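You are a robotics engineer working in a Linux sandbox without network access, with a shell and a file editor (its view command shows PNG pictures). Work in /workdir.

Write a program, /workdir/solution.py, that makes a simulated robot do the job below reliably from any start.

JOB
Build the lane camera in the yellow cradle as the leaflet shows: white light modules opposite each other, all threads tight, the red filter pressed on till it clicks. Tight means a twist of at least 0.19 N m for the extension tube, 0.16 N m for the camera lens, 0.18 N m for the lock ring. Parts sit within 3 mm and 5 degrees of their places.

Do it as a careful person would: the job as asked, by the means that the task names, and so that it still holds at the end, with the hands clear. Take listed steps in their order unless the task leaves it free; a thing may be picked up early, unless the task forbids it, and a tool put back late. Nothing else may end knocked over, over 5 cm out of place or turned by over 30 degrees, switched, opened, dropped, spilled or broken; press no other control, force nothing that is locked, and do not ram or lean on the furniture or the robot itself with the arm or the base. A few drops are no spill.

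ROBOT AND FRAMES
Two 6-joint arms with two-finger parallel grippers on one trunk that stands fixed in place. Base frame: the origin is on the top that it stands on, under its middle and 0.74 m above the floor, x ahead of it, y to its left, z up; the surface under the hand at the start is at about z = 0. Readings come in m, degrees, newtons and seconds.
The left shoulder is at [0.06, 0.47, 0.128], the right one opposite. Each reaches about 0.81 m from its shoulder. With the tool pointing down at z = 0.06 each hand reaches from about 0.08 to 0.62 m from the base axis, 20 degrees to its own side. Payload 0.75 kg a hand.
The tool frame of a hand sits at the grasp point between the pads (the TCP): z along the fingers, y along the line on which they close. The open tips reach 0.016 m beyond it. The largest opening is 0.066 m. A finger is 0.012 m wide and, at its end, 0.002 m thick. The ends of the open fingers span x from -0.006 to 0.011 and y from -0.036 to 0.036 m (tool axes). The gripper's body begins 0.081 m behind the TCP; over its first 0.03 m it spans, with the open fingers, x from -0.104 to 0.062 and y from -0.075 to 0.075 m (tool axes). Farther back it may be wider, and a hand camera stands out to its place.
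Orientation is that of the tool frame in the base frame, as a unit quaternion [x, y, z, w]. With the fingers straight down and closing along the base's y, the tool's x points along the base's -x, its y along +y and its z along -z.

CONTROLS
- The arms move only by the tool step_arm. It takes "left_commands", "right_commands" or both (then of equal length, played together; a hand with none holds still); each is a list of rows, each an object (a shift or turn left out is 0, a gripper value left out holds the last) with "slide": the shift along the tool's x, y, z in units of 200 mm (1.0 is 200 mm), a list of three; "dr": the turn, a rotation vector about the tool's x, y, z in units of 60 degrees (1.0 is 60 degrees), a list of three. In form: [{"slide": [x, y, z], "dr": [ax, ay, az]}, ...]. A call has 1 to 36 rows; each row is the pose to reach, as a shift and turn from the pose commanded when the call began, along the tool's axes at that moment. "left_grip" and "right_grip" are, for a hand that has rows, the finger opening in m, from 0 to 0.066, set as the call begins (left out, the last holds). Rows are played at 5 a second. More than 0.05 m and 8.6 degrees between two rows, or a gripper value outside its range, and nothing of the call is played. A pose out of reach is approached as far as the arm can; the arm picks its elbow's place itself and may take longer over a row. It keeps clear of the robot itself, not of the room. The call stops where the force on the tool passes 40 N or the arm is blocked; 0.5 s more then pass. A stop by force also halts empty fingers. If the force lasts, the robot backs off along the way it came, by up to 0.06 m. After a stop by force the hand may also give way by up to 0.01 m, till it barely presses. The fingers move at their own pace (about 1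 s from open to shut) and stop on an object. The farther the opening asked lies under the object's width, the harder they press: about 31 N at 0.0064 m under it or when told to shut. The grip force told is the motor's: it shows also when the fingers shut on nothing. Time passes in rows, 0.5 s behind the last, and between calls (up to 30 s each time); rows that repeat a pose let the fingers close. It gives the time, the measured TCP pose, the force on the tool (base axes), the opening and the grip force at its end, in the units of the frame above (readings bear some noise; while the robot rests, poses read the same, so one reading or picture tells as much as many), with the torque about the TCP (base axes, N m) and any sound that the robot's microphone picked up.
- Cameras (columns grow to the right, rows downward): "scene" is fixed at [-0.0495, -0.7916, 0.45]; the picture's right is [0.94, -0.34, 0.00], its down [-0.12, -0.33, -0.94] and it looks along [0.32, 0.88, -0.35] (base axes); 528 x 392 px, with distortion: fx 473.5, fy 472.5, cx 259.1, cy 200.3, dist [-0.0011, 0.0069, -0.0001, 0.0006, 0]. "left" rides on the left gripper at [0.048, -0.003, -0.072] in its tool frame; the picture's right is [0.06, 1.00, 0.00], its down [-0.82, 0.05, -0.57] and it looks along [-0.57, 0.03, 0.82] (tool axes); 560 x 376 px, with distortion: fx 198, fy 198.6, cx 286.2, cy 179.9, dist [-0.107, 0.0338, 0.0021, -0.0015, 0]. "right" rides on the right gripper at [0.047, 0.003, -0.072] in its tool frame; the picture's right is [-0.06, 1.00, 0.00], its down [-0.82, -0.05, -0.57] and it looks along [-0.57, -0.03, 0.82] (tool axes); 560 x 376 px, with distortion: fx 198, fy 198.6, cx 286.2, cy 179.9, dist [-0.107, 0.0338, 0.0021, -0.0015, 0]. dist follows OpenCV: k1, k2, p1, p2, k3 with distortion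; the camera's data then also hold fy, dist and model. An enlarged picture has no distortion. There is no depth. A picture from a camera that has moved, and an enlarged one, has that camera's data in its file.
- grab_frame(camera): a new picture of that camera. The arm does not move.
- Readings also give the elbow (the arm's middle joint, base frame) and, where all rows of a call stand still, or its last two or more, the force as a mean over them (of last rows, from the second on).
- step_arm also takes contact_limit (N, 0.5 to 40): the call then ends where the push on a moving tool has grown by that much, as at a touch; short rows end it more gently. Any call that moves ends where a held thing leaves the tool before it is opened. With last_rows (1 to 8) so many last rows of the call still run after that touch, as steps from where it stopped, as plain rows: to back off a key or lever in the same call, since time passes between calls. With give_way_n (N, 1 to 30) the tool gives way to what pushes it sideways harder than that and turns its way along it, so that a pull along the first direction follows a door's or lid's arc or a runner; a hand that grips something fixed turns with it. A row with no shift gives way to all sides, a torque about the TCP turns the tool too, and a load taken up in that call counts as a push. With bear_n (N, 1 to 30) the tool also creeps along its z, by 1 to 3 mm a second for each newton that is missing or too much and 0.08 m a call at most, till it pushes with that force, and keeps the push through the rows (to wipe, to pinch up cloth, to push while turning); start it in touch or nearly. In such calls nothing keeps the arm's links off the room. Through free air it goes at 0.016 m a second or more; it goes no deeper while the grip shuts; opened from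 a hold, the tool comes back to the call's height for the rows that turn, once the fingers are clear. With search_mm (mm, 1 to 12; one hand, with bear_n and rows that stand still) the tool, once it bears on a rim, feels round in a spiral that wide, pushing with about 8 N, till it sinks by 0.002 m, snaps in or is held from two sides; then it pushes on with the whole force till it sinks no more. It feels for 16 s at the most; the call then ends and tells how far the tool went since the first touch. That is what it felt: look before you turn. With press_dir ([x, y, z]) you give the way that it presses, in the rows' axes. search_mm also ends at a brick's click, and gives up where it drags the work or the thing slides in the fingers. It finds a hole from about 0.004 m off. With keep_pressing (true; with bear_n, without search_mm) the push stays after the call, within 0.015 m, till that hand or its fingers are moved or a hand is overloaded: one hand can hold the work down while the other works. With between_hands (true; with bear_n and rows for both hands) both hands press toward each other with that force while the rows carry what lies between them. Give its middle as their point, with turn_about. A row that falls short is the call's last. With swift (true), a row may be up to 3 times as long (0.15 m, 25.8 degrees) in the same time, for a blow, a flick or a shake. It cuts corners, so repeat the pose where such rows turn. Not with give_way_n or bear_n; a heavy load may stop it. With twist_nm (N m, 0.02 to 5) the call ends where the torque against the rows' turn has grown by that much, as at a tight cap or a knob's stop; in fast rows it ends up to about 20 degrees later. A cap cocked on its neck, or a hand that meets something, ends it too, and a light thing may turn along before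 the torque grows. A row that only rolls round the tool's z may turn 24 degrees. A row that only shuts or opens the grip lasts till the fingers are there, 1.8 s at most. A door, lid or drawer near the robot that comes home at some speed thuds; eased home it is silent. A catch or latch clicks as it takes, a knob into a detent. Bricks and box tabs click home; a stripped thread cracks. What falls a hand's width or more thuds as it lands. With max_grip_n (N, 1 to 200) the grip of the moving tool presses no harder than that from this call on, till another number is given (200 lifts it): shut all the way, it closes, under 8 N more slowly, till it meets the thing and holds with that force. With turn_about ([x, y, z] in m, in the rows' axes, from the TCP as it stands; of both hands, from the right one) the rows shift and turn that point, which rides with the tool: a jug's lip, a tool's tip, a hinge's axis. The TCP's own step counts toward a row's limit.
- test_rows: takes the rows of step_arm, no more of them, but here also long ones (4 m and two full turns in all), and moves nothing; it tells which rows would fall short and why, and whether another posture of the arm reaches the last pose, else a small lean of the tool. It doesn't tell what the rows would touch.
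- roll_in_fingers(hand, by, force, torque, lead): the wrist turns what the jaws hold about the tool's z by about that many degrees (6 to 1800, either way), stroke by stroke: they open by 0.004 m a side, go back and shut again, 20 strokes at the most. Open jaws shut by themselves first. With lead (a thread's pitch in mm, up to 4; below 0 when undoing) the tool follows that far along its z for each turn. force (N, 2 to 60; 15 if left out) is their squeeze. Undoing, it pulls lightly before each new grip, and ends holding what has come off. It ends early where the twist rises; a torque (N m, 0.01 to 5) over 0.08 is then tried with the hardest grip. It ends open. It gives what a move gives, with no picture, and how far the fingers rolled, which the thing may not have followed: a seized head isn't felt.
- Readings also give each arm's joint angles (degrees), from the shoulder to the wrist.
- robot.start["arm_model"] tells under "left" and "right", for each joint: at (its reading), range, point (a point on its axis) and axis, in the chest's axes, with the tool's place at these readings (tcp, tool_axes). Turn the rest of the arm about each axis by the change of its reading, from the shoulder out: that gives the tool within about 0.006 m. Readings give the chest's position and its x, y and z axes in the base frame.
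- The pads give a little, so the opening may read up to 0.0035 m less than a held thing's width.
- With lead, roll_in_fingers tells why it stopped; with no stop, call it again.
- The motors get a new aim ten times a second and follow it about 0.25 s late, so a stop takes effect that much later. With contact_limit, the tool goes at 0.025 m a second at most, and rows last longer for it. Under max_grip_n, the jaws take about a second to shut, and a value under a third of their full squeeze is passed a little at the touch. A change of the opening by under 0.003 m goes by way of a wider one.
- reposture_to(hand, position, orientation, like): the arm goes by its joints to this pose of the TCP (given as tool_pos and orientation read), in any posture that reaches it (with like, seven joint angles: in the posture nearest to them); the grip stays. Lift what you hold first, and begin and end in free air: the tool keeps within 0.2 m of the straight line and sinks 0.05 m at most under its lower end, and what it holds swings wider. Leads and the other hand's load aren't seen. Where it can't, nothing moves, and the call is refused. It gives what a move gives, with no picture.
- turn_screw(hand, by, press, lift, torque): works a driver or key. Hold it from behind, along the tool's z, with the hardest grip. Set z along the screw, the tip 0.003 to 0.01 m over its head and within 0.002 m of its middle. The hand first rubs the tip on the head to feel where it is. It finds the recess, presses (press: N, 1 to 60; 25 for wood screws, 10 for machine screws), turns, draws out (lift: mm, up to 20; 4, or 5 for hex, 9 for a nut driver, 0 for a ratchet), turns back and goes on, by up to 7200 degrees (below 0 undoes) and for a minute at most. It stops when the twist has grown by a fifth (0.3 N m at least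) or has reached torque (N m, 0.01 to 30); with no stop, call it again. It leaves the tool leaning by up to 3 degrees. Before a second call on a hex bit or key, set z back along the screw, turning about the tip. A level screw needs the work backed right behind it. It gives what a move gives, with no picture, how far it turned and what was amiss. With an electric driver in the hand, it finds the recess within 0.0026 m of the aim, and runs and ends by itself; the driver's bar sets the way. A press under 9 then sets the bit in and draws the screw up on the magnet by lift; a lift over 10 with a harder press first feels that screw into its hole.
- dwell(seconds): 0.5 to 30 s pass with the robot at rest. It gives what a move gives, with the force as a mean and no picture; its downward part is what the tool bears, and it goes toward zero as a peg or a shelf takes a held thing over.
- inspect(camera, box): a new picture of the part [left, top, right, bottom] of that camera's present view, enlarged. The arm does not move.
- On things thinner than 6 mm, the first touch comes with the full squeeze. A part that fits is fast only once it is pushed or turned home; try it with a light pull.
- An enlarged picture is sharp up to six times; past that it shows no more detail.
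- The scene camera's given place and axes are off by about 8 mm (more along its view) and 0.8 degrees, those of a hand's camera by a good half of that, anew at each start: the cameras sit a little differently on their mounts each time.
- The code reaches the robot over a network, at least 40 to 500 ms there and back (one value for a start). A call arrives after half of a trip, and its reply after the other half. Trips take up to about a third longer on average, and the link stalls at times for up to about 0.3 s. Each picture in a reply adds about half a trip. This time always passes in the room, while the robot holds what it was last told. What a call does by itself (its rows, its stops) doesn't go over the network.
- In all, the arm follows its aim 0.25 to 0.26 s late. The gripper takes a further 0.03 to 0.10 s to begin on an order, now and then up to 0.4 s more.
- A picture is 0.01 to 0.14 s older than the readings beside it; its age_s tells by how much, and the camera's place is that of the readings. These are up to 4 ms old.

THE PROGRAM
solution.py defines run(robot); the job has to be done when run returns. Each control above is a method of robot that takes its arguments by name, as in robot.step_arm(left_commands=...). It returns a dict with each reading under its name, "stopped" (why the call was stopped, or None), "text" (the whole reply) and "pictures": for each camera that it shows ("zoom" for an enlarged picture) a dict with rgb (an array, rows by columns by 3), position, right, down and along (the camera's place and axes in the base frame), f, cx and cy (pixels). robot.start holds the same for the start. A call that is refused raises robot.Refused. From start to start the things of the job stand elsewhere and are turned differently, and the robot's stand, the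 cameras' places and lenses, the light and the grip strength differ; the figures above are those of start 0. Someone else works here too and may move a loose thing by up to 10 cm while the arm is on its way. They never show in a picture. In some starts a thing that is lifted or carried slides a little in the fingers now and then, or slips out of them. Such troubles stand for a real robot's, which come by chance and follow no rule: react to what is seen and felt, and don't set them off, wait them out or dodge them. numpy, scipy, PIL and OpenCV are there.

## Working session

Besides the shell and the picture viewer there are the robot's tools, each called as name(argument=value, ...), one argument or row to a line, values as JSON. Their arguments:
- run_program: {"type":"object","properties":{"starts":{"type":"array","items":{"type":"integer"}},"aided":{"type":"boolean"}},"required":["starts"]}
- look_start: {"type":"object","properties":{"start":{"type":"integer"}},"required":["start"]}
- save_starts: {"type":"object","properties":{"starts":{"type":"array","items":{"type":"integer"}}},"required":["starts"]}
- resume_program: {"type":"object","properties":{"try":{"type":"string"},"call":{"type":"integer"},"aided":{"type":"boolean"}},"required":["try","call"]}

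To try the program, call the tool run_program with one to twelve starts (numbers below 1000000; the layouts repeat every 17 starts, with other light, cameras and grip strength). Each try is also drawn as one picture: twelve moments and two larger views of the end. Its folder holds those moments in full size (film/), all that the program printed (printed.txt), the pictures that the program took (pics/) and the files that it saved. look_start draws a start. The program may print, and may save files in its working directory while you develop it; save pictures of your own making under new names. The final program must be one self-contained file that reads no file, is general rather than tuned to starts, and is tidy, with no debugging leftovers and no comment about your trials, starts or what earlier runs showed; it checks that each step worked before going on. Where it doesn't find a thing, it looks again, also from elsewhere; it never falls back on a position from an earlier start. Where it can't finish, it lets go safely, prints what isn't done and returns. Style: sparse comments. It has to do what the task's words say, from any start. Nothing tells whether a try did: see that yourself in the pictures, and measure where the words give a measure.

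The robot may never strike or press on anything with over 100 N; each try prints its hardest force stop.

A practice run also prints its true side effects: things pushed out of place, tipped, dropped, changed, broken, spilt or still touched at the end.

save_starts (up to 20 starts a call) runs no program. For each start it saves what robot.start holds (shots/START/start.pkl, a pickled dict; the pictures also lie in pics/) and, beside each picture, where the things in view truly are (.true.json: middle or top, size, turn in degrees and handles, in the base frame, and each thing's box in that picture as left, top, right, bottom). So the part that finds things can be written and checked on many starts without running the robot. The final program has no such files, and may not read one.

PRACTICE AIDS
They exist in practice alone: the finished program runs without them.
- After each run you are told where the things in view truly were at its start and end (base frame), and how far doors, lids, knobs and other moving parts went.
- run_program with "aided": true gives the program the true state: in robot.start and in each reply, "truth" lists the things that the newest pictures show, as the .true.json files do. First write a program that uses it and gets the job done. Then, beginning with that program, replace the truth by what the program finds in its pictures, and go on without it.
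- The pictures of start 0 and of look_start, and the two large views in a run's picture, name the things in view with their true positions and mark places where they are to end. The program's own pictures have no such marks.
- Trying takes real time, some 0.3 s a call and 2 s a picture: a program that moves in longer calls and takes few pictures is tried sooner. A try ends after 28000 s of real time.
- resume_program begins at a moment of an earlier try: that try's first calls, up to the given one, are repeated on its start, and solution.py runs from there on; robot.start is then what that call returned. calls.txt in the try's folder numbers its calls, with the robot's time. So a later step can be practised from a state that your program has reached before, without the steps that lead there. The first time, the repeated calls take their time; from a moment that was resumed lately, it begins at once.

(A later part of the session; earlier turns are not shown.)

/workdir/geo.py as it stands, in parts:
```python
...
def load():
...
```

```bash
cd /workdir && echo ==== 28; sed -n 198,262p runs/019_start28/log.txt | cut -c1-230; echo ==== 31; sed -n 358,412p runs/019_start31/log.txt | cut -c1-230
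```

```text
==== 28
    c272 t=564 {'twist_nm': 0.24} F=[1.6, 2.7, 3.2] Tz=-0.09 w=0.0406 g=33.1 j6=-86.2 stopped in row 4 (right hand): the torque grew by the amount asked; th 
TURNED 1077
t=568 c274 CHECK_SEAT right lens[316.2 -17.9  76. ] 
  look 74 r lens 0.76 [-0.3 -0.2  0.4 -0.1 -0.3]; tube 0.00 [-0.1 -0.   0.  -0.   0. ]; cradle 0.89; body 0.74  TRUE [0.31, -0.02] z0.073 yaw90 tilt0
    misfit [0.3 0.3 0.3]
t=568 c275 FIT_PART housing
t=568 c275 PICK housing[149.8 -50.   -0.1] right cost0.0 yaw75 pitch0
  look 75 r housing 0.80 [-0.4  0.6  0.1  0.2 -0.1]  TRUE [0.143, -0.052] z0.0 yaw-33 tilt0
    settle x1 [-1.2 -0.6 -0.2  0.   0.2  0.1]
  look 76 r housing 0.77 [-0.1 -0.6 -0.   0.1  0. ]  TRUE [0.143, -0.052] z0.0 yaw-33 tilt0
    settle x1 [ 1.5  0.2  0.1 -0.2  0.1  0. ]
  look 77 r housing 0.74 [0.2 0.3 0.  0.1 0. ]  TRUE [0.143, -0.052] z0.0 yaw-33 tilt0
    settle x4 [ 0.1 -1.  -0.4  0.   0.   0. ]
    c288 t=591 {'max_grip_n': 200, 'right_grip': 0.0} F=[1.8, -0.4, 6.3] Tz=-0.09 w=0.0442 g=32.6 j6=3.6  
  look 78 r housing 0.13 [ 0.  0.  0.  0. -0.]  TRUE [0.141, -0.055] z0.0 yaw-30 tilt0
  look 79 r housing 0.11 [ 0.  0.  0.  0. -0.]  TRUE [0.141, -0.055] z0.0 yaw-30 tilt0
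!!!! pick Retry('the ring light housing has shifted in the fingers')
t=593 c291 PUT_ASIDE right
  look 80 r housing 0.11 [ 0.  0.  0.  0. -0.]  TRUE [0.141, -0.055] z0.0 yaw-30 tilt0
  look 81 r housing 0.11 [ 0.  0.  0.  0. -0.]  TRUE [0.141, -0.055] z0.0 yaw-30 tilt0
t=593 c293 SET_DOWN right    False
    c294 t=598 {} F=[0.1, -0.8, 0.0] Tz=0.04 w=0.0001 g=24.3 j6=3.5 stopped in row 1 (right hand): the held thing left the tool; the comma 
    c295 t=599 {'right_grip': 0.0} F=[-0.1, 0.0, 0.2] Tz=0.03 w=0.0001 g=23.9 j6=3.5  
!!!! set_down Retry('the ring light housing has slipped in the fingers')
t=599 c295 SEEK_ON_STACK housing[146.5 -50.9  16.9]
t=599 c295 SEEK housing[146.5 -50.9  16.9]
  look 82 r cradle 0.64; lens 0.70; body 0.55 
   id 83 at [148.  -58.9] 160: housing 0.74 up=1.0
t=604 c299 FIT_PART housing
t=604 c299 PICK housing[147.3 -52.6  -0. ] right cost0.0 yaw75 pitch0
  look 84 r housing 0.81 [-0.2  0.1  0.   0.3 -0.1]  TRUE [0.141, -0.055] z0.0 yaw-30 tilt0
    settle x1 [-1.1  0.7 -0.2 -0.   0.2  0. ]
  look 85 r housing 0.76 [ 0.1 -0.   0.   0.2  0. ]  TRUE [0.141, -0.055] z0.0 yaw-30 tilt0
    settle x1 [-0.2 -0.2 -0.6 -0.3  0.1 -0. ]
  look 86 r housing 0.75 [0.  0.  0.  0.1 0. ]  TRUE [0.141, -0.055] z0.0 yaw-30 tilt0
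    settle x2 [ 0.3 -0.4  1.1  0.1 -0.   0. ]
    c309 t=621 {'max_grip_n': 200, 'right_grip': 0.0} F=[0.6, 1.1, 8.2] Tz=0.01 w=0.0441 g=33.1 j6=3.7  
  look 87 r housing 0.76 [ 0.3 -0.   0.2 -0.1  0. ]  TRUE [0.139, -0.057] z0.012 yaw-30 tilt1
t=623 c311 INSERT right  
  look 88 r housing 0.78; lens 0.65 
  look 89 r housing 0.78 [-0.   0.1 -0.1 -0.   0. ]; lens 0.00 [-0.1 -0.1  0.   0.  -0. ]  TRUE [0.314, -0.022] z0.191 yaw-45 tilt1
    settle x1 [ 2.2 -3.7  7.5  1.  -0.8 -0.3]
  look 90 r housing 0.77 [-0.  0. -0. -0.  0.]; lens 0.77 [-0.2 -0.3  0.   0.  -0. ]  TRUE [0.307, -0.016] z0.159 yaw-45 tilt2
    settle x2 [ 0.  -0.4  0.4  0.2 -0.1 -0.2]
  look 91 r housing 0.77 [ 0.  0. -0.  0. -0.]; lens 0.70 [-0.1 -0.1  0.   0.  -0. ]  TRUE [0.309, -0.019] z0.163 yaw-45 tilt1
    settle x5 [-0.7  0.2 -0.4 -0.1 -0.1 -0.4]
    misfit [ 0.7 60.4  0.1]
    c325 t=653 {'contact_limit': 5} F=[-0.9, -1.3, -0.5] Tz=0.0 w=0.0441 g=32.7 j6=0.5 stopped in row 35 (right hand): the force on the tool changed by as mu 
    misfit [0.5 0.6 0.8]
  look 92 r housing 0.83 [-0.  -0.  -0.2  0.1 -0.3]; lens 0.44 [-0.1  0.   0.   0.  -0. ]  TRUE [0.31, -0.02] z0.104 yaw-45 tilt0
    misfit [0.6 0.7 1.2]
t=657 c328 CHECK_SEAT right housing[315.  -17.4 104.9] 
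  look 93 r housing 0.81 [-0.4  0.1  0.   0.6 -0.1]; lens 0.54 [-0.1  0.   0.   0.  -0. ]  TRUE [0.31, -0.019] z0.104 yaw-45 tilt0
    misfit [0.3 0.  0.6]
t=657 c329 FIT_PART white
t=657 c329 PICK white[ 233.5 -178.2    0.2] right cost0.1 yaw30 pitch0
  look 94 r white 0.98 [-0.5 -0.6  0.1 -0.2 -0. ]  TRUE [0.226, -0.181] z0.0 yaw-101 tilt0
    settle x1 [-0.4 -0.7  0.2  0.1  0.2 -0.4]
  look 95 r white 0.98 [ 0.1  0.1 -0.  -0.1 -0.1]  TRUE [0.226, -0.181] z0.0 yaw-101 tilt0
    settle x1 [ 0.6 -0.2  0.3  0.  -0.3  0.2]
  look 96 r white 0.98 [-0.1  0.  -0.  -0.  -0.1]  TRUE [0.226, -0.181] z0.0 yaw-101 tilt0
    settle x2 [-0.5  0.2 -0.8  0.1  0.1  0.4]
    c340 t=676 {'max_grip_n': 200, 'right_grip': 0.0} F=[1.8, 0.9, 5.6] Tz=0.04 w=0.0186 g=32.9 j6=29.2  
  look 97 r white 0.98 [-0.   0.1 -0.1  0.1 -0.1]  TRUE [0.224, -0.181] z0.017 yaw-101 tilt0
t=678 c342 INSERT right  4
==== 31
t=822 c441 PICK red[416.1  77.7   0.6] left cost1.4 yaw180 pitch0
  look 135 l red 0.92 [-0.1 -0.2  0.1 -0.  -0. ]  TRUE [0.419, 0.078] z0.0 yaw78 tilt0
    settle x1 [ 0.2  1.4 -8.3  0.8  0.5  0.1]
  look 136 l red 0.93 [ 0.1 -0.   0.   0.  -0. ]  TRUE [0.419, 0.078] z0.0 yaw78 tilt0
    settle x1 [ 0.  -1.  -0.8  0.1 -0.  -0. ]
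  look 137 l red 0.94 [-0.2 -0.1  0.1  0.   0. ]  TRUE [0.419, 0.078] z0.0 yaw78 tilt0
    settle x1 [-0.3 -0.2  1.7  0.2 -0.  -0. ]
    c451 t=845 {'max_grip_n': 200, 'left_grip': 0.0} F=[-1.8, 2.0, 2.9] Tz=0.01 w=0.0186 g=28.2 j6=-133.4  
  look 138 l red 0.94 [-0.3  0.1  0.8 -0.  -0.8]  TRUE [0.419, 0.08] z0.015 yaw78 tilt1
t=846 c453 INSERT left  2
  look 139 l cradle 0.79; housing 0.84; lens 0.75; red 0.79 
  look 140 l red 0.94 [-0.1  0.  -0.2  0.1 -0.2]; housing 0.86 [ 0.  -0.1  0.   0.  -0. ]; cradle 0.91; lens 0.78  TRUE [0.283, 0.006] z0.144 yaw-145 tilt1
    settle x1 [ 0.8  0.1  0.6 -0.3 -0.1  0.5]
  look 141 l red 0.93 [-0.   0.   0.1  0.   0.1]; housing 0.84 [ 0.1 -0.  -0.  -0.  -0. ]; cradle 0.90; lens 0.82  TRUE [0.282, 0.005] z0.123 yaw-146 tilt1
    settle x2 [ 0.6 -0.3  0.1 -0.2  0.  -0.3]
  look 142 l red 0.94 [-0.1  0.   0.1  0.  -0.1]; housing 0.88 [ 0.  0. -0. -0.  0.]; cradle 0.91; lens 0.87  TRUE [0.282, 0.006] z0.118 yaw-145 tilt1
    settle x1 [ 0.3 -0.2  0.2 -0.1  0.1 -0.2]
    misfit [ 0.4 11.5  0.1]
    c463 t=869 {'contact_limit': 5} F=[0.0, -1.4, 3.4] Tz=0.02 w=0.0186 g=28.5 j6=20.5 stopped in row 16 (left hand): the force on the tool changed by as muc 
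    misfit [0.5 0.8 1. ]
  look 143 l red 0.88 [-0.5  0.   0.3 -0.1 -1. ]; housing 0.89 [ 0. -0. -0. -0. -0.]; cradle 0.89; lens 0.94  TRUE [0.283, 0.006] z0.108 yaw-145 tilt1
    misfit [0.8 0.8 1.9]
t=873 c466 CHECK_SEAT left red[280.1   4.3 109.8] 2
  look 144 l red 0.95 [ 1.7  2.4  1.4 -0.3 -0.5]; housing 0.68 [-0.1  0.1 -0.  -0.  -0. ]; cradle 0.91; lens 0.72  TRUE [0.284, 0.008] z0.108 yaw-149 tilt0
    misfit [2.9 1.5 0.6]
!!!! check_seat Retry('the red light module sits askew')
t=873 c468 FIT_PART red
    misfit [2.9 1.5 0.6]
t=873 c468 PICK red[281.3   7.3 110.5] left cost0.9 yaw315 pitch0
  look 145 l red 0.98 [ 0.1 -0.   0.1  0.3  0.5]; cradle 0.93; housing 0.79  TRUE [0.284, 0.008] z0.108 yaw-149 tilt0
    settle x1 [ 1.3  1.7  8.3 -0.8 -0.6  0.1]
  look 146 l red 0.97 [ 0.  -0.  -0.   0.  -0.1]; cradle 0.92; housing 0.76  TRUE [0.284, 0.008] z0.108 yaw-149 tilt0
    settle x1 [ 0.4  0.1  0.3 -0.2  0.   0.2]
  look 147 l red 0.97 [-0.   0.  -0.1 -0.  -0.1]; cradle 0.88; housing 0.77  TRUE [0.284, 0.008] z0.108 yaw-149 tilt0
    settle x4 [ 0.2  0.2 -0.5  0.1 -0.  -0.2]
    c480 t=892 {'max_grip_n': 200, 'left_grip': 0.0} F=[0.0, 1.2, 5.0] Tz=-0.01 w=0.0184 g=28.1 j6=18.4  
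  look 148 l red 0.98 [-0.3  0.1  0.4  0.1 -0.1]; housing 0.61  TRUE [0.285, 0.008] z0.136 yaw-149 tilt1
t=893 c482 INSERT left  2
  look 149 l cradle 0.82; housing 0.80; lens 0.73; red 0.81 
  look 150 l red 0.96 [-0.2  0.  -0.3  0.1 -0.4]; housing 0.87 [ 0.1 -0.   0.   0.   0. ]; cradle 0.91; lens 0.73  TRUE [0.285, 0.008] z0.136 yaw-147 tilt1
    settle x1 [ 2.9  2.4  3.1 -0.3 -0.6  0.3]
  look 151 l red 0.94 [-0.1  0.1  0.  -0.1 -0.2]; housing 0.90 [-0.  0. -0. -0. -0.]; cradle 0.90; lens 0.81  TRUE [0.281, 0.006] z0.12 yaw-147 tilt1
    settle x1 [-0.2  0.5  1.3 -0.1  0.1 -0.2]
  look 152 l red 0.93 [ 0. -0. -0.  0. -0.]; housing 0.84 [-0.  0. -0. -0.  0.]; cradle 0.92; lens 0.83  TRUE [0.284, 0.008] z0.117 yaw-147 tilt1
    settle x0 [-0.1  0.3  1.2 -0.2  0.1 -0.2]
    misfit [ 0.2 10.5  0.2]
    c490 t=907 {'contact_limit': 5} F=[0.7, 0.5, 2.6] Tz=0.02 w=0.0184 g=27.4 j6=20.6 stopped in row 14 (left hand): the force on the tool changed by as muc 
    misfit [0.3 1.3 0.9]
  look 153 l red 0.90 [-0.4  0.   0.3 -0.  -0.6]; housing 0.87 [-0.  0. -0. -0.  0.]; cradle 0.91; lens 0.87  TRUE [0.284, 0.008] z0.108 yaw-147 tilt0
    misfit [0.6 1.1 1.4]
t=911 c493 CHECK_SEAT left red[281.6   6.8 110. ] 2
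  look 154 l red 0.96 [0.  0.  0.2 0.3 0. ]; housing 0.78 [ 0.  0.  0. -0. -0.]; cradle 0.92; lens 0.70  TRUE [0.284, 0.008] z0.108 yaw-147 tilt0
    misfit [0.6 1.2 1.2]
t=911 c494 FIT_PART red
t=911 c494 RELOCATE red[ 323.2 -417.3    0.2] 
```

```bash
cd /workdir && grep -n "" runs/019_start21/calls.txt | sed -n 176,186p | cut -c1-420; echo ==== 29; sed -n 372,410p runs/019_start29/log.txt | cut -c1-200; echo ...; sed -n 452,500p runs/019_start29/log.txt | cut -c1-200
```

```text
176:176 328.1 s step_arm
177:177 329.6 s step_arm
178:178 330.9 s step_arm
179:179 332.3 s step_arm
180:180 333.8 s step_arm
181:181 334.9 s step_arm
182:182 335.8 s step_arm
183:183 337.1 s step_arm
184:184 342.1 s step_arm
185:185 342.2 s inspect
186:186 344.2 s step_arm
==== 29
  look 140 l red 0.93 [ 0.4 -0.   0.1  0.1  1.1]; housing 0.85 [ 0.  0. -0. -0.  0.]; cradle 0.89; lens 0.86  TRUE [0.289, 0.062] z0.124 yaw90 tilt1
    settle x2 [-0.7 -0.   0.4 -0.3 -0.  -0. ]
  look 141 l red 0.92 [ 0.  -0.  -0.1  0.  -0.1]; housing 0.86 [ 0.  0. -0. -0.  0.]; cradle 0.88; lens 0.89  TRUE [0.29, 0.062] z0.118 yaw90 tilt0
    settle x2 [ 0.1  0.4  1.1 -0.1  0.1  0. ]
    misfit [ 0.6 10.6  0.2]
    c440 t=868 {'contact_limit': 5} F=[-0.4, 0.4, -0.3] Tz=-0.01 w=0.0182 g=32.6 j6=7.2 stopped in row 4 (left hand): the force on the tool changed by as much 
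    misfit [1.1 8.9 0.1]
  look 142 l red 0.90 [-0.5  0.   0.1 -0.  -1.1]; housing 0.86 [ 0. -0. -0. -0.  0.]; cradle 0.92; lens 0.88  TRUE [0.289, 0.062] z0.115 yaw89 tilt1
    misfit [0.6 8.8 1.1]
    misfit [0.6 8.8 1.1]
  look 143 l red 0.94 [ 0.5  0.  -0.  -0.   1.2]; housing 0.83 [-0.  0. -0. -0. -0.]; cradle 0.89; lens 0.81  TRUE [0.288, 0.062] z0.126 yaw90 tilt1
    settle x2 [ 1.   0.5 -1.6  0.2 -0.   0.1]
  look 144 l red 0.89 [-0.   0.  -0.1 -0.  -0.1]; housing 0.82 [-0.  0. -0. -0.  0.]; cradle 0.92; lens 0.82  TRUE [0.288, 0.06] z0.118 yaw90 tilt0
    settle x5 [-1.  -0.8  1.4  0.  -0.   0.1]
    misfit [ 0.6 10.3  0.1]
    c452 t=886 {'contact_limit': 5} F=[-1.3, 0.7, -0.5] Tz=-0.02 w=0.0182 g=33.0 j6=7.3 stopped in row 4 (left hand): the force on the tool changed by as much 
    misfit [ 0.4 10.   0.3]
  look 145 l red 0.89 [-0.5  0.   0.2 -0.  -1. ]; housing 0.85 [-0.  0. -0. -0.  0.]; cradle 0.90; lens 0.90  TRUE [0.29, 0.061] z0.116 yaw90 tilt1
    misfit [0.5 9.9 0.8]
    misfit [0.5 9.9 0.8]
!!!! insert Retry('the red light module does not go in')
    misfit [ 0.4 18.8  0.3]
t=889 c454 PUT_ASIDE left
  look 146 l red 0.96 [0.3 0.  0.2 0.1 1.2]; housing 0.94  TRUE [0.289, 0.061] z0.125 yaw90 tilt1
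t=889 c455 SET_DOWN left    True
  look 147 l red 0.88 
  look 148 l red 0.98 [-0.3  0.   0.2  0.1 -0.2]  TRUE [0.136, 0.115] z0.02 yaw70 tilt1
    settle x1 [-0.  -0.6 -0.5  0.2 -0.1 -0.3]
    c460 t=900 {'contact_limit': 5} F=[0.0, -1.0, 3.8] Tz=-0.01 w=0.0182 g=33.0 j6=6.4 stopped in row 5 (left hand): the force on the tool changed by as much 
  look 149 l red 0.97 [ 0.2  0.3 -0.3 -0.5 -0.4]  TRUE [0.134, 0.117] z0.0 yaw71 tilt0
t=903 c463 FIT_PART red
t=903 c463 PICK red[129.9 121.5   0.9] left cost0.1 yaw285 pitch0
  look 150 l red 0.96 [-0.1 -0.4  0.3  0.  -0. ]  TRUE [0.134, 0.117] z0.0 yaw71 tilt0
    settle x1 [-1.8  0.3 -0.2 -0.1  0.2 -0.4]
  look 151 l red 0.97 [ 0.1  0.   0.1 -0.  -0. ]  TRUE [0.134, 0.117] z0.0 yaw71 tilt0
    settle x1 [ 0.2 -0.4  0.8  0.  -0.   0.1]
  look 152 l red 0.96 [ 0.6 -0.5  0.4  0.  -0. ]  TRUE [0.134, 0.117] z0.0 yaw71 tilt0
    settle x2 [-0.6 -0.4  0.3  0.1 -0.   0.2]
    c473 t=917 {'max_grip_n': 200, 'left_grip': 0.0} F=[-0.7, 0.4, 5.3] Tz=0.0 w=0.0184 g=32.8 j6=5.8  
...
    misfit [0.7 1.8 0.1]
  look 167 l red 0.91 [-0.5  0.   0.1 -0.  -1.1]; housing 0.86 [-0.  0. -0. -0. -0.]; cradle 0.90; lens 0.96  TRUE [0.288, 0.061] z0.108 yaw91 tilt0
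    misfit [0.3 1.8 1.2]
t=984 c517 CHECK_SEAT left red[284.3  67.4 111. ] 2
  look 168 l red 0.96 [-0.1  0.4  0.   0.1 -0.2]; housing 0.78 [ 0.  0.  0. -0. -0.]; cradle 0.93; lens 0.76  TRUE [0.288, 0.062] z0.108 yaw91 tilt0
    misfit [0.4 1.9 1.2]
t=984 c518 FIT_PART red
t=984 c518 RELOCATE red[ 291.1 -106.1    0.5] 
t=984 c518 PICK red[ 291.1 -106.1    0.5] right cost0.2 yaw60 pitch15
  look 169 r red 0.96 [-0.4  1.1  0.1  0.1 -0.2]  TRUE [0.291, -0.111] z0.0 yaw56 tilt0
    settle x1 [ 0.6 -0.7 -0.4 -0.2 -0.   0.3]
  look 170 r red 0.95 [-0.3  0.6  0.1  0.1 -0.2]  TRUE [0.291, -0.111] z0.0 yaw56 tilt0
    settle x1 [-0.6 -0.9  1.4 -0.2  0.2 -0.1]
  look 171 r red 0.95 [ 0.3  0.1 -0.   0.1 -0.1]  TRUE [0.291, -0.111] z0.0 yaw56 tilt0
    settle x1 [ 0.1 -0.6 -0.6  0.   0.1 -0.1]
    c528 t=1005 {'max_grip_n': 200, 'right_grip': 0.0} F=[-0.4, 0.5, 5.9] Tz=-0.02 w=0.0184 g=33.3 j6=2.2  
  look 172 r red 0.97 [ 0.5 -0.   0.6  0.2 -0.6]  TRUE [0.291, -0.113] z0.017 yaw56 tilt1
t=1007 c530 SET_DOWN right  
    c532 t=1014 {'right_grip': 0.0} F=[-0.2, -0.1, -0.7] Tz=-0.02 w=0.0 g=23.8 j6=-4.3 stopped in row 1 (right hand): the held thing left the tool; the comma 
!!!! set_down Retry('stopped in row 1 (right hand): the held thing left the tool; the commanded pose is now the measured one')
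t=1014 c532 FIT_PART red
t=1014 c532 PICK red[129.7 106.5  24.2] left cost0.0 yaw285 pitch0
!!!! pick Retry('out of reach')
t=1021 c534 FIT_PART red
t=1021 c534 RELOCATE red[ 231.  -413.6  210.2] 
t=1021 c534 PICK red[ 231.  -413.6  210.2] right cost0.0 yaw0 pitch15
  look 173 r red 0.28 [ 0.  0.  0.  0. -0.]  TRUE [0.272, 0.027] z0.108 yaw152 tilt0
  look 174 r red 0.33 [-0.  0. -0. -0. -0.]  TRUE [0.272, 0.027] z0.108 yaw152 tilt0
!!!! pick Retry('the red light module is not where it was')
t=1024 c538 SEEK_ON_STACK red[ 232.9 -415.   263.4]
t=1024 c538 SEEK red[ 232.9 -415.   263.4]
  look 175 r  
   id 176 at [ 290.5 -475.6] 270: white 0.23 up=1.0
  look 178 r  
   id 179 at [ 309.7 -426.1] 213: optics holder 0.07 up=1.0
   id 180 at [127.4 118.6] 76: red 0.79 up=1.0
t=1038 c547 FIT_PART red
t=1038 c547 PICK red[128.4 117.5   0. ] left cost0.1 yaw285 pitch0
  look 181 l red 0.95 [ 2.2 -3.4  0.2 -0.1 -0. ]  TRUE [0.135, 0.111] z0.0 yaw81 tilt0
    settle x1 [-1.   1.   1.  -0.3 -0.3 -0.6]
  look 182 l red 0.97 [-0.   0.2  0.  -0.1  0. ]  TRUE [0.135, 0.111] z0.0 yaw81 tilt0
    settle x1 [ 0.3  1.   0.3 -0.   0.  -0. ]
  look 183 l red 0.97 [ 0.  -0.   0.  -0.1 -0. ]  TRUE [0.135, 0.111] z0.0 yaw81 tilt0
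    settle x2 [ 0.4  0.5 -0.2  0.1 -0.1  0.2]
    c558 t=1065 {'max_grip_n': 200, 'left_grip': 0.0} F=[0.2, 1.4, 3.1] Tz=0.01 w=0.0186 g=32.6 j6=6.1  
  look 184 l red 0.98 [ 0.   0.1  0.1  0.2 -0.5]  TRUE [0.133, 0.112] z0.017 yaw81 tilt1
t=1067 c560 INSERT left  0
  look 185 l housing 0.75; lens 0.32; red 0.90 
  look 186 l red 0.90 [ 0.1  0.  -0.2 -0.   0.1]; housing 0.77 [-0.1  0.   0.   0.   0. ]; lens 0.33  TRUE [0.35, 0.032] z0.137 yaw162 tilt2
```

```bash
cd /workdir && sed -n 336,372p runs/019_start29/log.txt | cut -c1-190; echo ...; sed -n 410,453p runs/019_start29/log.txt | cut -c1-190
```

```text
    c402 t=812 {'max_grip_n': 200, 'left_grip': 0.0} F=[0.9, -0.8, 7.5] Tz=-0.02 w=0.0183 g=33.3 j6=6.4  
  look 128 l red 0.98 [-0.5  0.2  0.5  0.1 -0.4]  TRUE [0.134, 0.105] z0.017 yaw75 tilt0
t=814 c404 INSERT left  2
  look 129 l cradle 0.87; housing 0.81; lens 0.76; red 0.77 
  look 130 l red 0.93 [-0.3  0.1  0.2  0.  -0.1]; housing 0.83 [0.  0.2 0.  0.  0. ]; cradle 0.91; lens 0.76  TRUE [0.291, 0.061] z0.144 yaw94 tilt1
    settle x1 [ 0.3  0.7 -1.3  0.   0.1  0.2]
  look 131 l red 0.93 [-0.   0.   0.2  0.   0.2]; housing 0.82 [ 0.   0.1 -0.  -0.   0. ]; cradle 0.92; lens 0.84  TRUE [0.29, 0.06] z0.124 yaw94 tilt0
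    settle x1 [-0.   0.4  0.9  0.  -0.1 -0.1]
  look 132 l red 0.90 [-0.  -0.  -0.1  0.  -0.2]; housing 0.82 [ 0.  0. -0. -0.  0.]; cradle 0.92; lens 0.91  TRUE [0.29, 0.061] z0.117 yaw94 tilt0
    settle x0 [ 0.2  0.2  0.8  0.2  0.1 -0.1]
    misfit [ 0.3 10.8  0.2]
    c412 t=828 {'contact_limit': 5} F=[-0.9, 1.9, -0.2] Tz=0.01 w=0.0182 g=33.4 j6=7.5 stopped in row 4 (left hand): the force on the tool changed by as much 
    misfit [1.3 9.5 0.1]
  look 133 l red 0.89 [-0.5  0.   0.3 -0.1 -0.9]; housing 0.88 [ 0.   0.1 -0.  -0.   0. ]; cradle 0.92; lens 0.91  TRUE [0.289, 0.062] z0.116 yaw94 tilt1
    misfit [0.9 9.4 0.8]
    misfit [0.9 9.4 0.8]
  look 134 l red 0.94 [ 0.5 -0.  -0.1  0.1  1.1]; housing 0.83 [ 0.1  0.1 -0.  -0.   0. ]; cradle 0.93; lens 0.84  TRUE [0.288, 0.061] z0.126 yaw94 tilt1
    settle x2 [-0.4  0.1  1.   0.   0.   0.2]
  look 135 l red 0.90 [ 0.  -0.  -0.1  0.  -0.1]; housing 0.85 [ 0.1  0.  -0.  -0.   0. ]; cradle 0.90; lens 0.94  TRUE [0.29, 0.061] z0.117 yaw94 tilt0
    settle x0 [-0.4  0.1  0.9  0.2  0.   0.1]
    misfit [ 0.4 10.8  0.2]
    c419 t=837 {'contact_limit': 5} F=[-0.2, -0.5, 1.0] Tz=0.0 w=0.0186 g=33.2 j6=7.2 stopped in row 4 (left hand): the force on the tool changed by as much 
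    misfit [ 0.2 10.   0.1]
  look 136 l red 0.87 [-0.3  0.   0.1 -0.  -0.8]; housing 0.87 [ 0.  0. -0. -0.  0.]; cradle 0.86; lens 0.92  TRUE [0.29, 0.061] z0.116 yaw94 tilt1
    misfit [0.3 9.9 0.9]
    misfit [0.3 9.9 0.9]
  look 137 l red 0.92 [ 0.4 -0.  -0.   0.1  0.9]; housing 0.84 [ 0.  0. -0. -0.  0.]; cradle 0.90; lens 0.81  TRUE [0.288, 0.061] z0.127 yaw94 tilt1
    settle x2 [ 0.7  1.1 -0.2 -0.  -0.1  0.3]
  look 138 l red 0.89 [-0.  -0.  -0.1  0.  -0.1]; housing 0.80 [ 0.  0. -0. -0.  0.]; cradle 0.92; lens 0.89  TRUE [0.29, 0.06] z0.117 yaw93 tilt0
    settle x5 [-0.4  0.2  0.2  0.  -0.1 -0.2]
    misfit [ 1.1 11.5  0.1]
    c431 t=855 {'contact_limit': 5} F=[-0.1, -1.3, 1.4] Tz=0.0 w=0.0182 g=33.5 j6=7.3 stopped in row 3 (left hand): the force on the tool changed by as much 
    misfit [ 0.8 11.4  0.2]
  look 139 l red 0.90 [-0.4 -0.   1.  -0.  -0.9]; housing 0.85 [ 0.  0. -0. -0.  0.]; cradle 0.87; lens 0.92  TRUE [0.291, 0.061] z0.117 yaw90 tilt1
    misfit [ 1.1 10.5  0.9]
    misfit [ 1.1 10.5  0.9]
  look 140 l red 0.93 [ 0.4 -0.   0.1  0.1  1.1]; housing 0.85 [ 0.  0. -0. -0.  0.]; cradle 0.89; lens 0.86  TRUE [0.289, 0.062] z0.124 yaw90 tilt1
...
    c473 t=917 {'max_grip_n': 200, 'left_grip': 0.0} F=[-0.7, 0.4, 5.3] Tz=0.0 w=0.0184 g=32.8 j6=5.8  
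  look 153 l red 0.98 [ 0.8  0.1  0.8  0.1 -0.4]  TRUE [0.134, 0.118] z0.018 yaw71 tilt1
t=919 c475 INSERT left  2
  look 154 l cradle 0.87; housing 0.82; lens 0.71; red 0.79 
  look 155 l red 0.93 [-0.1  0.  -0.2  0.1 -0.3]; housing 0.85 [-0.1 -0.   0.  -0.   0. ]; cradle 0.90; lens 0.72  TRUE [0.29, 0.065] z0.143 yaw91 tilt1
    settle x1 [ 0.8  2.  -0.7  0.1  0.1  0.3]
  look 156 l red 0.94 [-0.   0.   0.2 -0.   0.2]; housing 0.84 [ 0.   0.1 -0.  -0.   0. ]; cradle 0.93; lens 0.80  TRUE [0.288, 0.059] z0.123 yaw91 tilt0
    settle x2 [ 0.5 -0.1  0.3  0.  -0.2 -0.1]
  look 157 l red 0.91 [-0.   0.  -0.1 -0.  -0.2]; housing 0.85 [-0.   0.1 -0.   0.   0. ]; cradle 0.92; lens 0.90  TRUE [0.288, 0.061] z0.117 yaw91 tilt1
    settle x5 [ 1.5  0.6 -0.1  0.1  0.   0.2]
    misfit [ 1.6 11.8  0.1]
    c489 t=943 {'contact_limit': 5} F=[-0.9, 2.4, -1.2] Tz=-0.02 w=0.0184 g=33.1 j6=8.2 stopped in row 4 (left hand): the force on the tool changed by as much 
    misfit [2.3 7.9 0.2]
  look 158 l red 0.89 [-0.3  0.   0.  -0.  -0.7]; housing 0.81 [ 0.   0.1  0.  -0.  -0. ]; cradle 0.90; lens 0.91  TRUE [0.288, 0.062] z0.114 yaw91 tilt1
    misfit [1.7 8.  0.5]
    misfit [1.7 8.  0.5]
  look 159 l red 0.95 [ 0.3 -0.   0.1  0.   0.9]; housing 0.80 [-0.1  0.1 -0.  -0.   0. ]; cradle 0.92; lens 0.80  TRUE [0.287, 0.062] z0.127 yaw91 tilt1
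    settle x2 [-0.4  0.7 -1.8  0.2  0.2  0.3]
  look 160 l red 0.92 [-0. -0. -0.  0. -0.]; housing 0.85 [-0.   0.1 -0.  -0.   0. ]; cradle 0.92; lens 0.90  TRUE [0.289, 0.06] z0.119 yaw91 tilt0
    settle x1 [-0.1  0.  -0.5 -0.1 -0.1  0.2]
    misfit [ 0.1 12.2  0.2]
    c497 t=954 {'contact_limit': 5} F=[0.2, 0.1, 0.1] Tz=0.0 w=0.0184 g=32.6 j6=8.2 stopped in row 4 (left hand): the force on the tool changed by as much 
    misfit [ 0.3 10.5  0.2]
  look 161 l red 0.88 [-0.3  0.  -0.  -0.  -0.9]; housing 0.84 [-0.  0.  0. -0.  0.]; cradle 0.92; lens 0.92  TRUE [0.289, 0.061] z0.117 yaw91 tilt0
    misfit [ 0.6 10.5  0.8]
    misfit [ 0.6 10.5  0.8]
  look 162 l red 0.94 [ 0.4 -0.   0.1  0.1  1. ]; housing 0.83 [-0.  0. -0. -0.  0.]; cradle 0.92; lens 0.81  TRUE [0.288, 0.061] z0.127 yaw91 tilt1
    settle x2 [ 1.3 -1.6 -0.2  0.1  0.3  0. ]
  look 163 l red 0.91 [-0.1 -0.  -0.1  0.  -0.2]; housing 0.85 [-0.  0. -0. -0.  0.]; cradle 0.91; lens 0.89  TRUE [0.288, 0.063] z0.118 yaw91 tilt0
    settle x3 [ 0.2  0.  -0.4  0.1 -0.2 -0.2]
    misfit [ 0.5 12.1  0.3]
    c507 t=969 {'contact_limit': 5} F=[-2.0, 3.5, -0.4] Tz=0.02 w=0.0184 g=32.6 j6=8.4 stopped in row 4 (left hand): the force on the tool changed by as much 
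    misfit [ 0.6 12.1  0.7]
  look 164 l red 0.91 [ 0.1 -0.  -0.2  0.  -0.1]; housing 0.84 [-0.  0.  0. -0.  0.]; cradle 0.92; lens 0.89  TRUE [0.288, 0.062] z0.118 yaw91 tilt1
    misfit [ 0.8 12.4  0.4]
    misfit [ 0.8 12.4  0.4]
  look 165 l red 0.93 [-0.   0.   0.3 -0.1  0.3]; housing 0.80 [-0.  0. -0. -0. -0.]; cradle 0.92; lens 0.85  TRUE [0.288, 0.061] z0.126 yaw91 tilt1
    settle x2 [-0.2 -0.3  0.5 -0.1 -0.2 -0.1]
  look 166 l red 0.90 [-0.1  0.  -0.   0.  -0.3]; housing 0.87 [-0.  0. -0. -0.  0.]; cradle 0.92; lens 0.90  TRUE [0.288, 0.062] z0.117 yaw91 tilt0
    settle x0 [-0.1 -0.4  0.8  0.1  0.1 -0.1]
    misfit [ 1.  10.9  0.1]
    c514 t=980 {'contact_limit': 5} F=[1.2, -0.4, 1.4] Tz=0.0 w=0.0184 g=32.8 j6=8.4 stopped in row 9 (left hand): the force on the tool changed by as much 
    misfit [0.7 1.8 0.1]
  look 167 l red 0.91 [-0.5  0.   0.1 -0.  -1.1]; housing 0.86 [-0.  0. -0. -0. -0.]; cradle 0.90; lens 0.96  TRUE [0.288, 0.061] z0.108 yaw91 tilt0
```

```bash
cd /workdir && cp -r src tmp/src_v5 && grep -n "SEEN" src/a_vision.py | head -3; ls shots runs | tr '\n' ' '; cat ed.py; python3 - <<'E'
import json,glob,numpy as np
exec(open('dev.py').read())
l=[l for l in pickle.load(open('runs/019_start47/data.pkl','rb'))[1] if l['what']=='id' and l['n']==24][0]
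d=l['r'][3][:3,3]-l['view']['T'][:3,3]; print('angle',np.degrees(np.arccos(-d[2]/np.linalg.norm(d))), np.linalg.norm(d))
for f in sorted(glob.glob('runs/01[5-9]_*/data.pkl')):
    for l in pickle.load(open(f,'rb'))[1]:
        if l['what']=='id' and l['r'][1] and l['r'][0]>.45 and l['r'][3][2,2]<.7:
            d=l['r'][3][:3,3]-l['view']['T'][:3,3]; print(f,l['n'],l['r'][1],round(l['r'][0],2),'angle',np.degrees(np.arccos(-d[2]/np.linalg.norm(d))).round())
E
```

```text
13:SEEN = 0.45  # the share of a shape's edges that a picture has to show
runs: 002_start0 003_start9 004_start0 005_start0 005_start14 005_start3 006_start1 006_start10 006_start11 006_start12 006_start13 006_start2 006_start4 006_start5 006_start6 006_start7 006_start8 006_start9 007_start15 007_start16 008_start15 008_start9 009_start12 009_start13 009_start30 009_start9 010_start9 011_start12 011_start9 012_start8 013_start5 013_start7 013_start8 014_start8 015_start0 015_start6 016_start14 016_start16 016_start2 016_start3 016_start4 016_start6 017_start8 017_start9 018_start1 018_start10 018_start16 018_start5 018_start8 018_start9 019_start17 019_start19 019_start20 019_start21 019_start23 019_start24 019_start28 019_start29 019_start31 019_start32 019_start33 019_start47  shots: 0 1 10 11 12 13 14 15 16 2 3 4 5 6 7 8 9 import os; os.chdir('/workdir')
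def sub(f,a,b,n=1):
    s=open(f).read(); assert s.count(a)>=1,(f,a); open(f,'w').write(s.replace(a,b) if n==0 else s.replace(a,b,n))
def between(f,a,b,new):
    s=open(f).read(); i=s.index(a); j=s.index(b,i) if b else len(s); open(f,'w').write(s[:i]+new+s[j:])
angle 62.86848945196272 0.8041719926176493
runs/015_start0/data.pkl 2 tube 0.71 angle 46.0
runs/015_start0/data.pkl 11 red 0.78 angle 57.0
runs/015_start0/data.pkl 15 body 0.46 angle 30.0
runs/015_start0/data.pkl 18 red 0.54 angle 18.0
runs/015_start6/data.pkl 3 tube 0.73 angle 45.0
runs/015_start6/data.pkl 5 tube 0.67 angle 6.0
runs/015_start6/data.pkl 10 white 0.76 angle 33.0
runs/015_start6/data.pkl 10 white 0.7 angle 30.0
runs/016_start14/data.pkl 13 lens 0.58 angle 27.0
runs/016_start16/data.pkl 11 body 0.67 angle 41.0
runs/016_start16/data.pkl 16 lens 0.5 angle 23.0
runs/016_start16/data.pkl 31 lens 0.52 angle 66.0
runs/016_start16/data.pkl 53 lens 0.53 angle 63.0
runs/016_start16/data.pkl 59 lens 0.56 angle 38.0
runs/016_start3/data.pkl 37 lens 0.53 angle 69.0
runs/016_start3/data.pkl 59 lens 0.47 angle 68.0
runs/016_start3/data.pkl 74 lens 0.48 angle 19.0
runs/018_start16/data.pkl 17 lens 0.87 angle 22.0
runs/018_start16/data.pkl 112 lens 0.82 angle 12.0
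runs/018_start16/data.pkl 132 lens 0.84 angle 10.0
runs/018_start16/data.pkl 167 body 0.56 angle 34.0
runs/018_start16/data.pkl 181 body 0.73 angle 23.0
runs/018_start16/data.pkl 221 body 0.54 angle 13.0
runs/018_start16/data.pkl 243 body 0.54 angle 34.0
runs/018_start16/data.pkl 253 body 0.63 angle 23.0
runs/018_start16/data.pkl 290 body 0.68 angle 17.0
runs/018_start16/data.pkl 307 body 0.54 angle 34.0
runs/018_start16/data.pkl 312 body 0.57 angle 36.0
runs/018_start16/data.pkl 323 body 0.7 angle 23.0
runs/018_start16/data.pkl 363 body 0.68 angle 13.0
runs/018_start16/data.pkl 373 red 0.47 angle 30.0
runs/018_start16/data.pkl 382 body 0.54 angle 34.0
runs/018_start16/data.pkl 399 body 0.72 angle 23.0
runs/018_start16/data.pkl 442 body 0.69 angle 13.0
runs/018_start5/data.pkl 22 white 0.57 angle 61.0
runs/018_start9/data.pkl 167 red 0.53 angle 7.0
runs/018_start9/data.pkl 171 red 0.48 angle 7.0
runs/018_start9/data.pkl 174 red 0.71 angle 8.0
runs/019_start20/data.pkl 22 white 0.54 angle 60.0
runs/019_start20/data.pkl 29 lens 0.84 angle 57.0
runs/019_start31/data.pkl 6 lens 0.68 angle 38.0
runs/019_start31/data.pkl 19 red 0.72 angle 65.0
runs/019_start31/data.pkl 21 tube 0.55 angle 57.0
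runs/019_start32/data.pkl 16 lens 0.7 angle 23.0
runs/019_start33/data.pkl 17 lens 0.69 angle 22.0
runs/019_start47/data.pkl 24 red 0.65 angle 63.0
```

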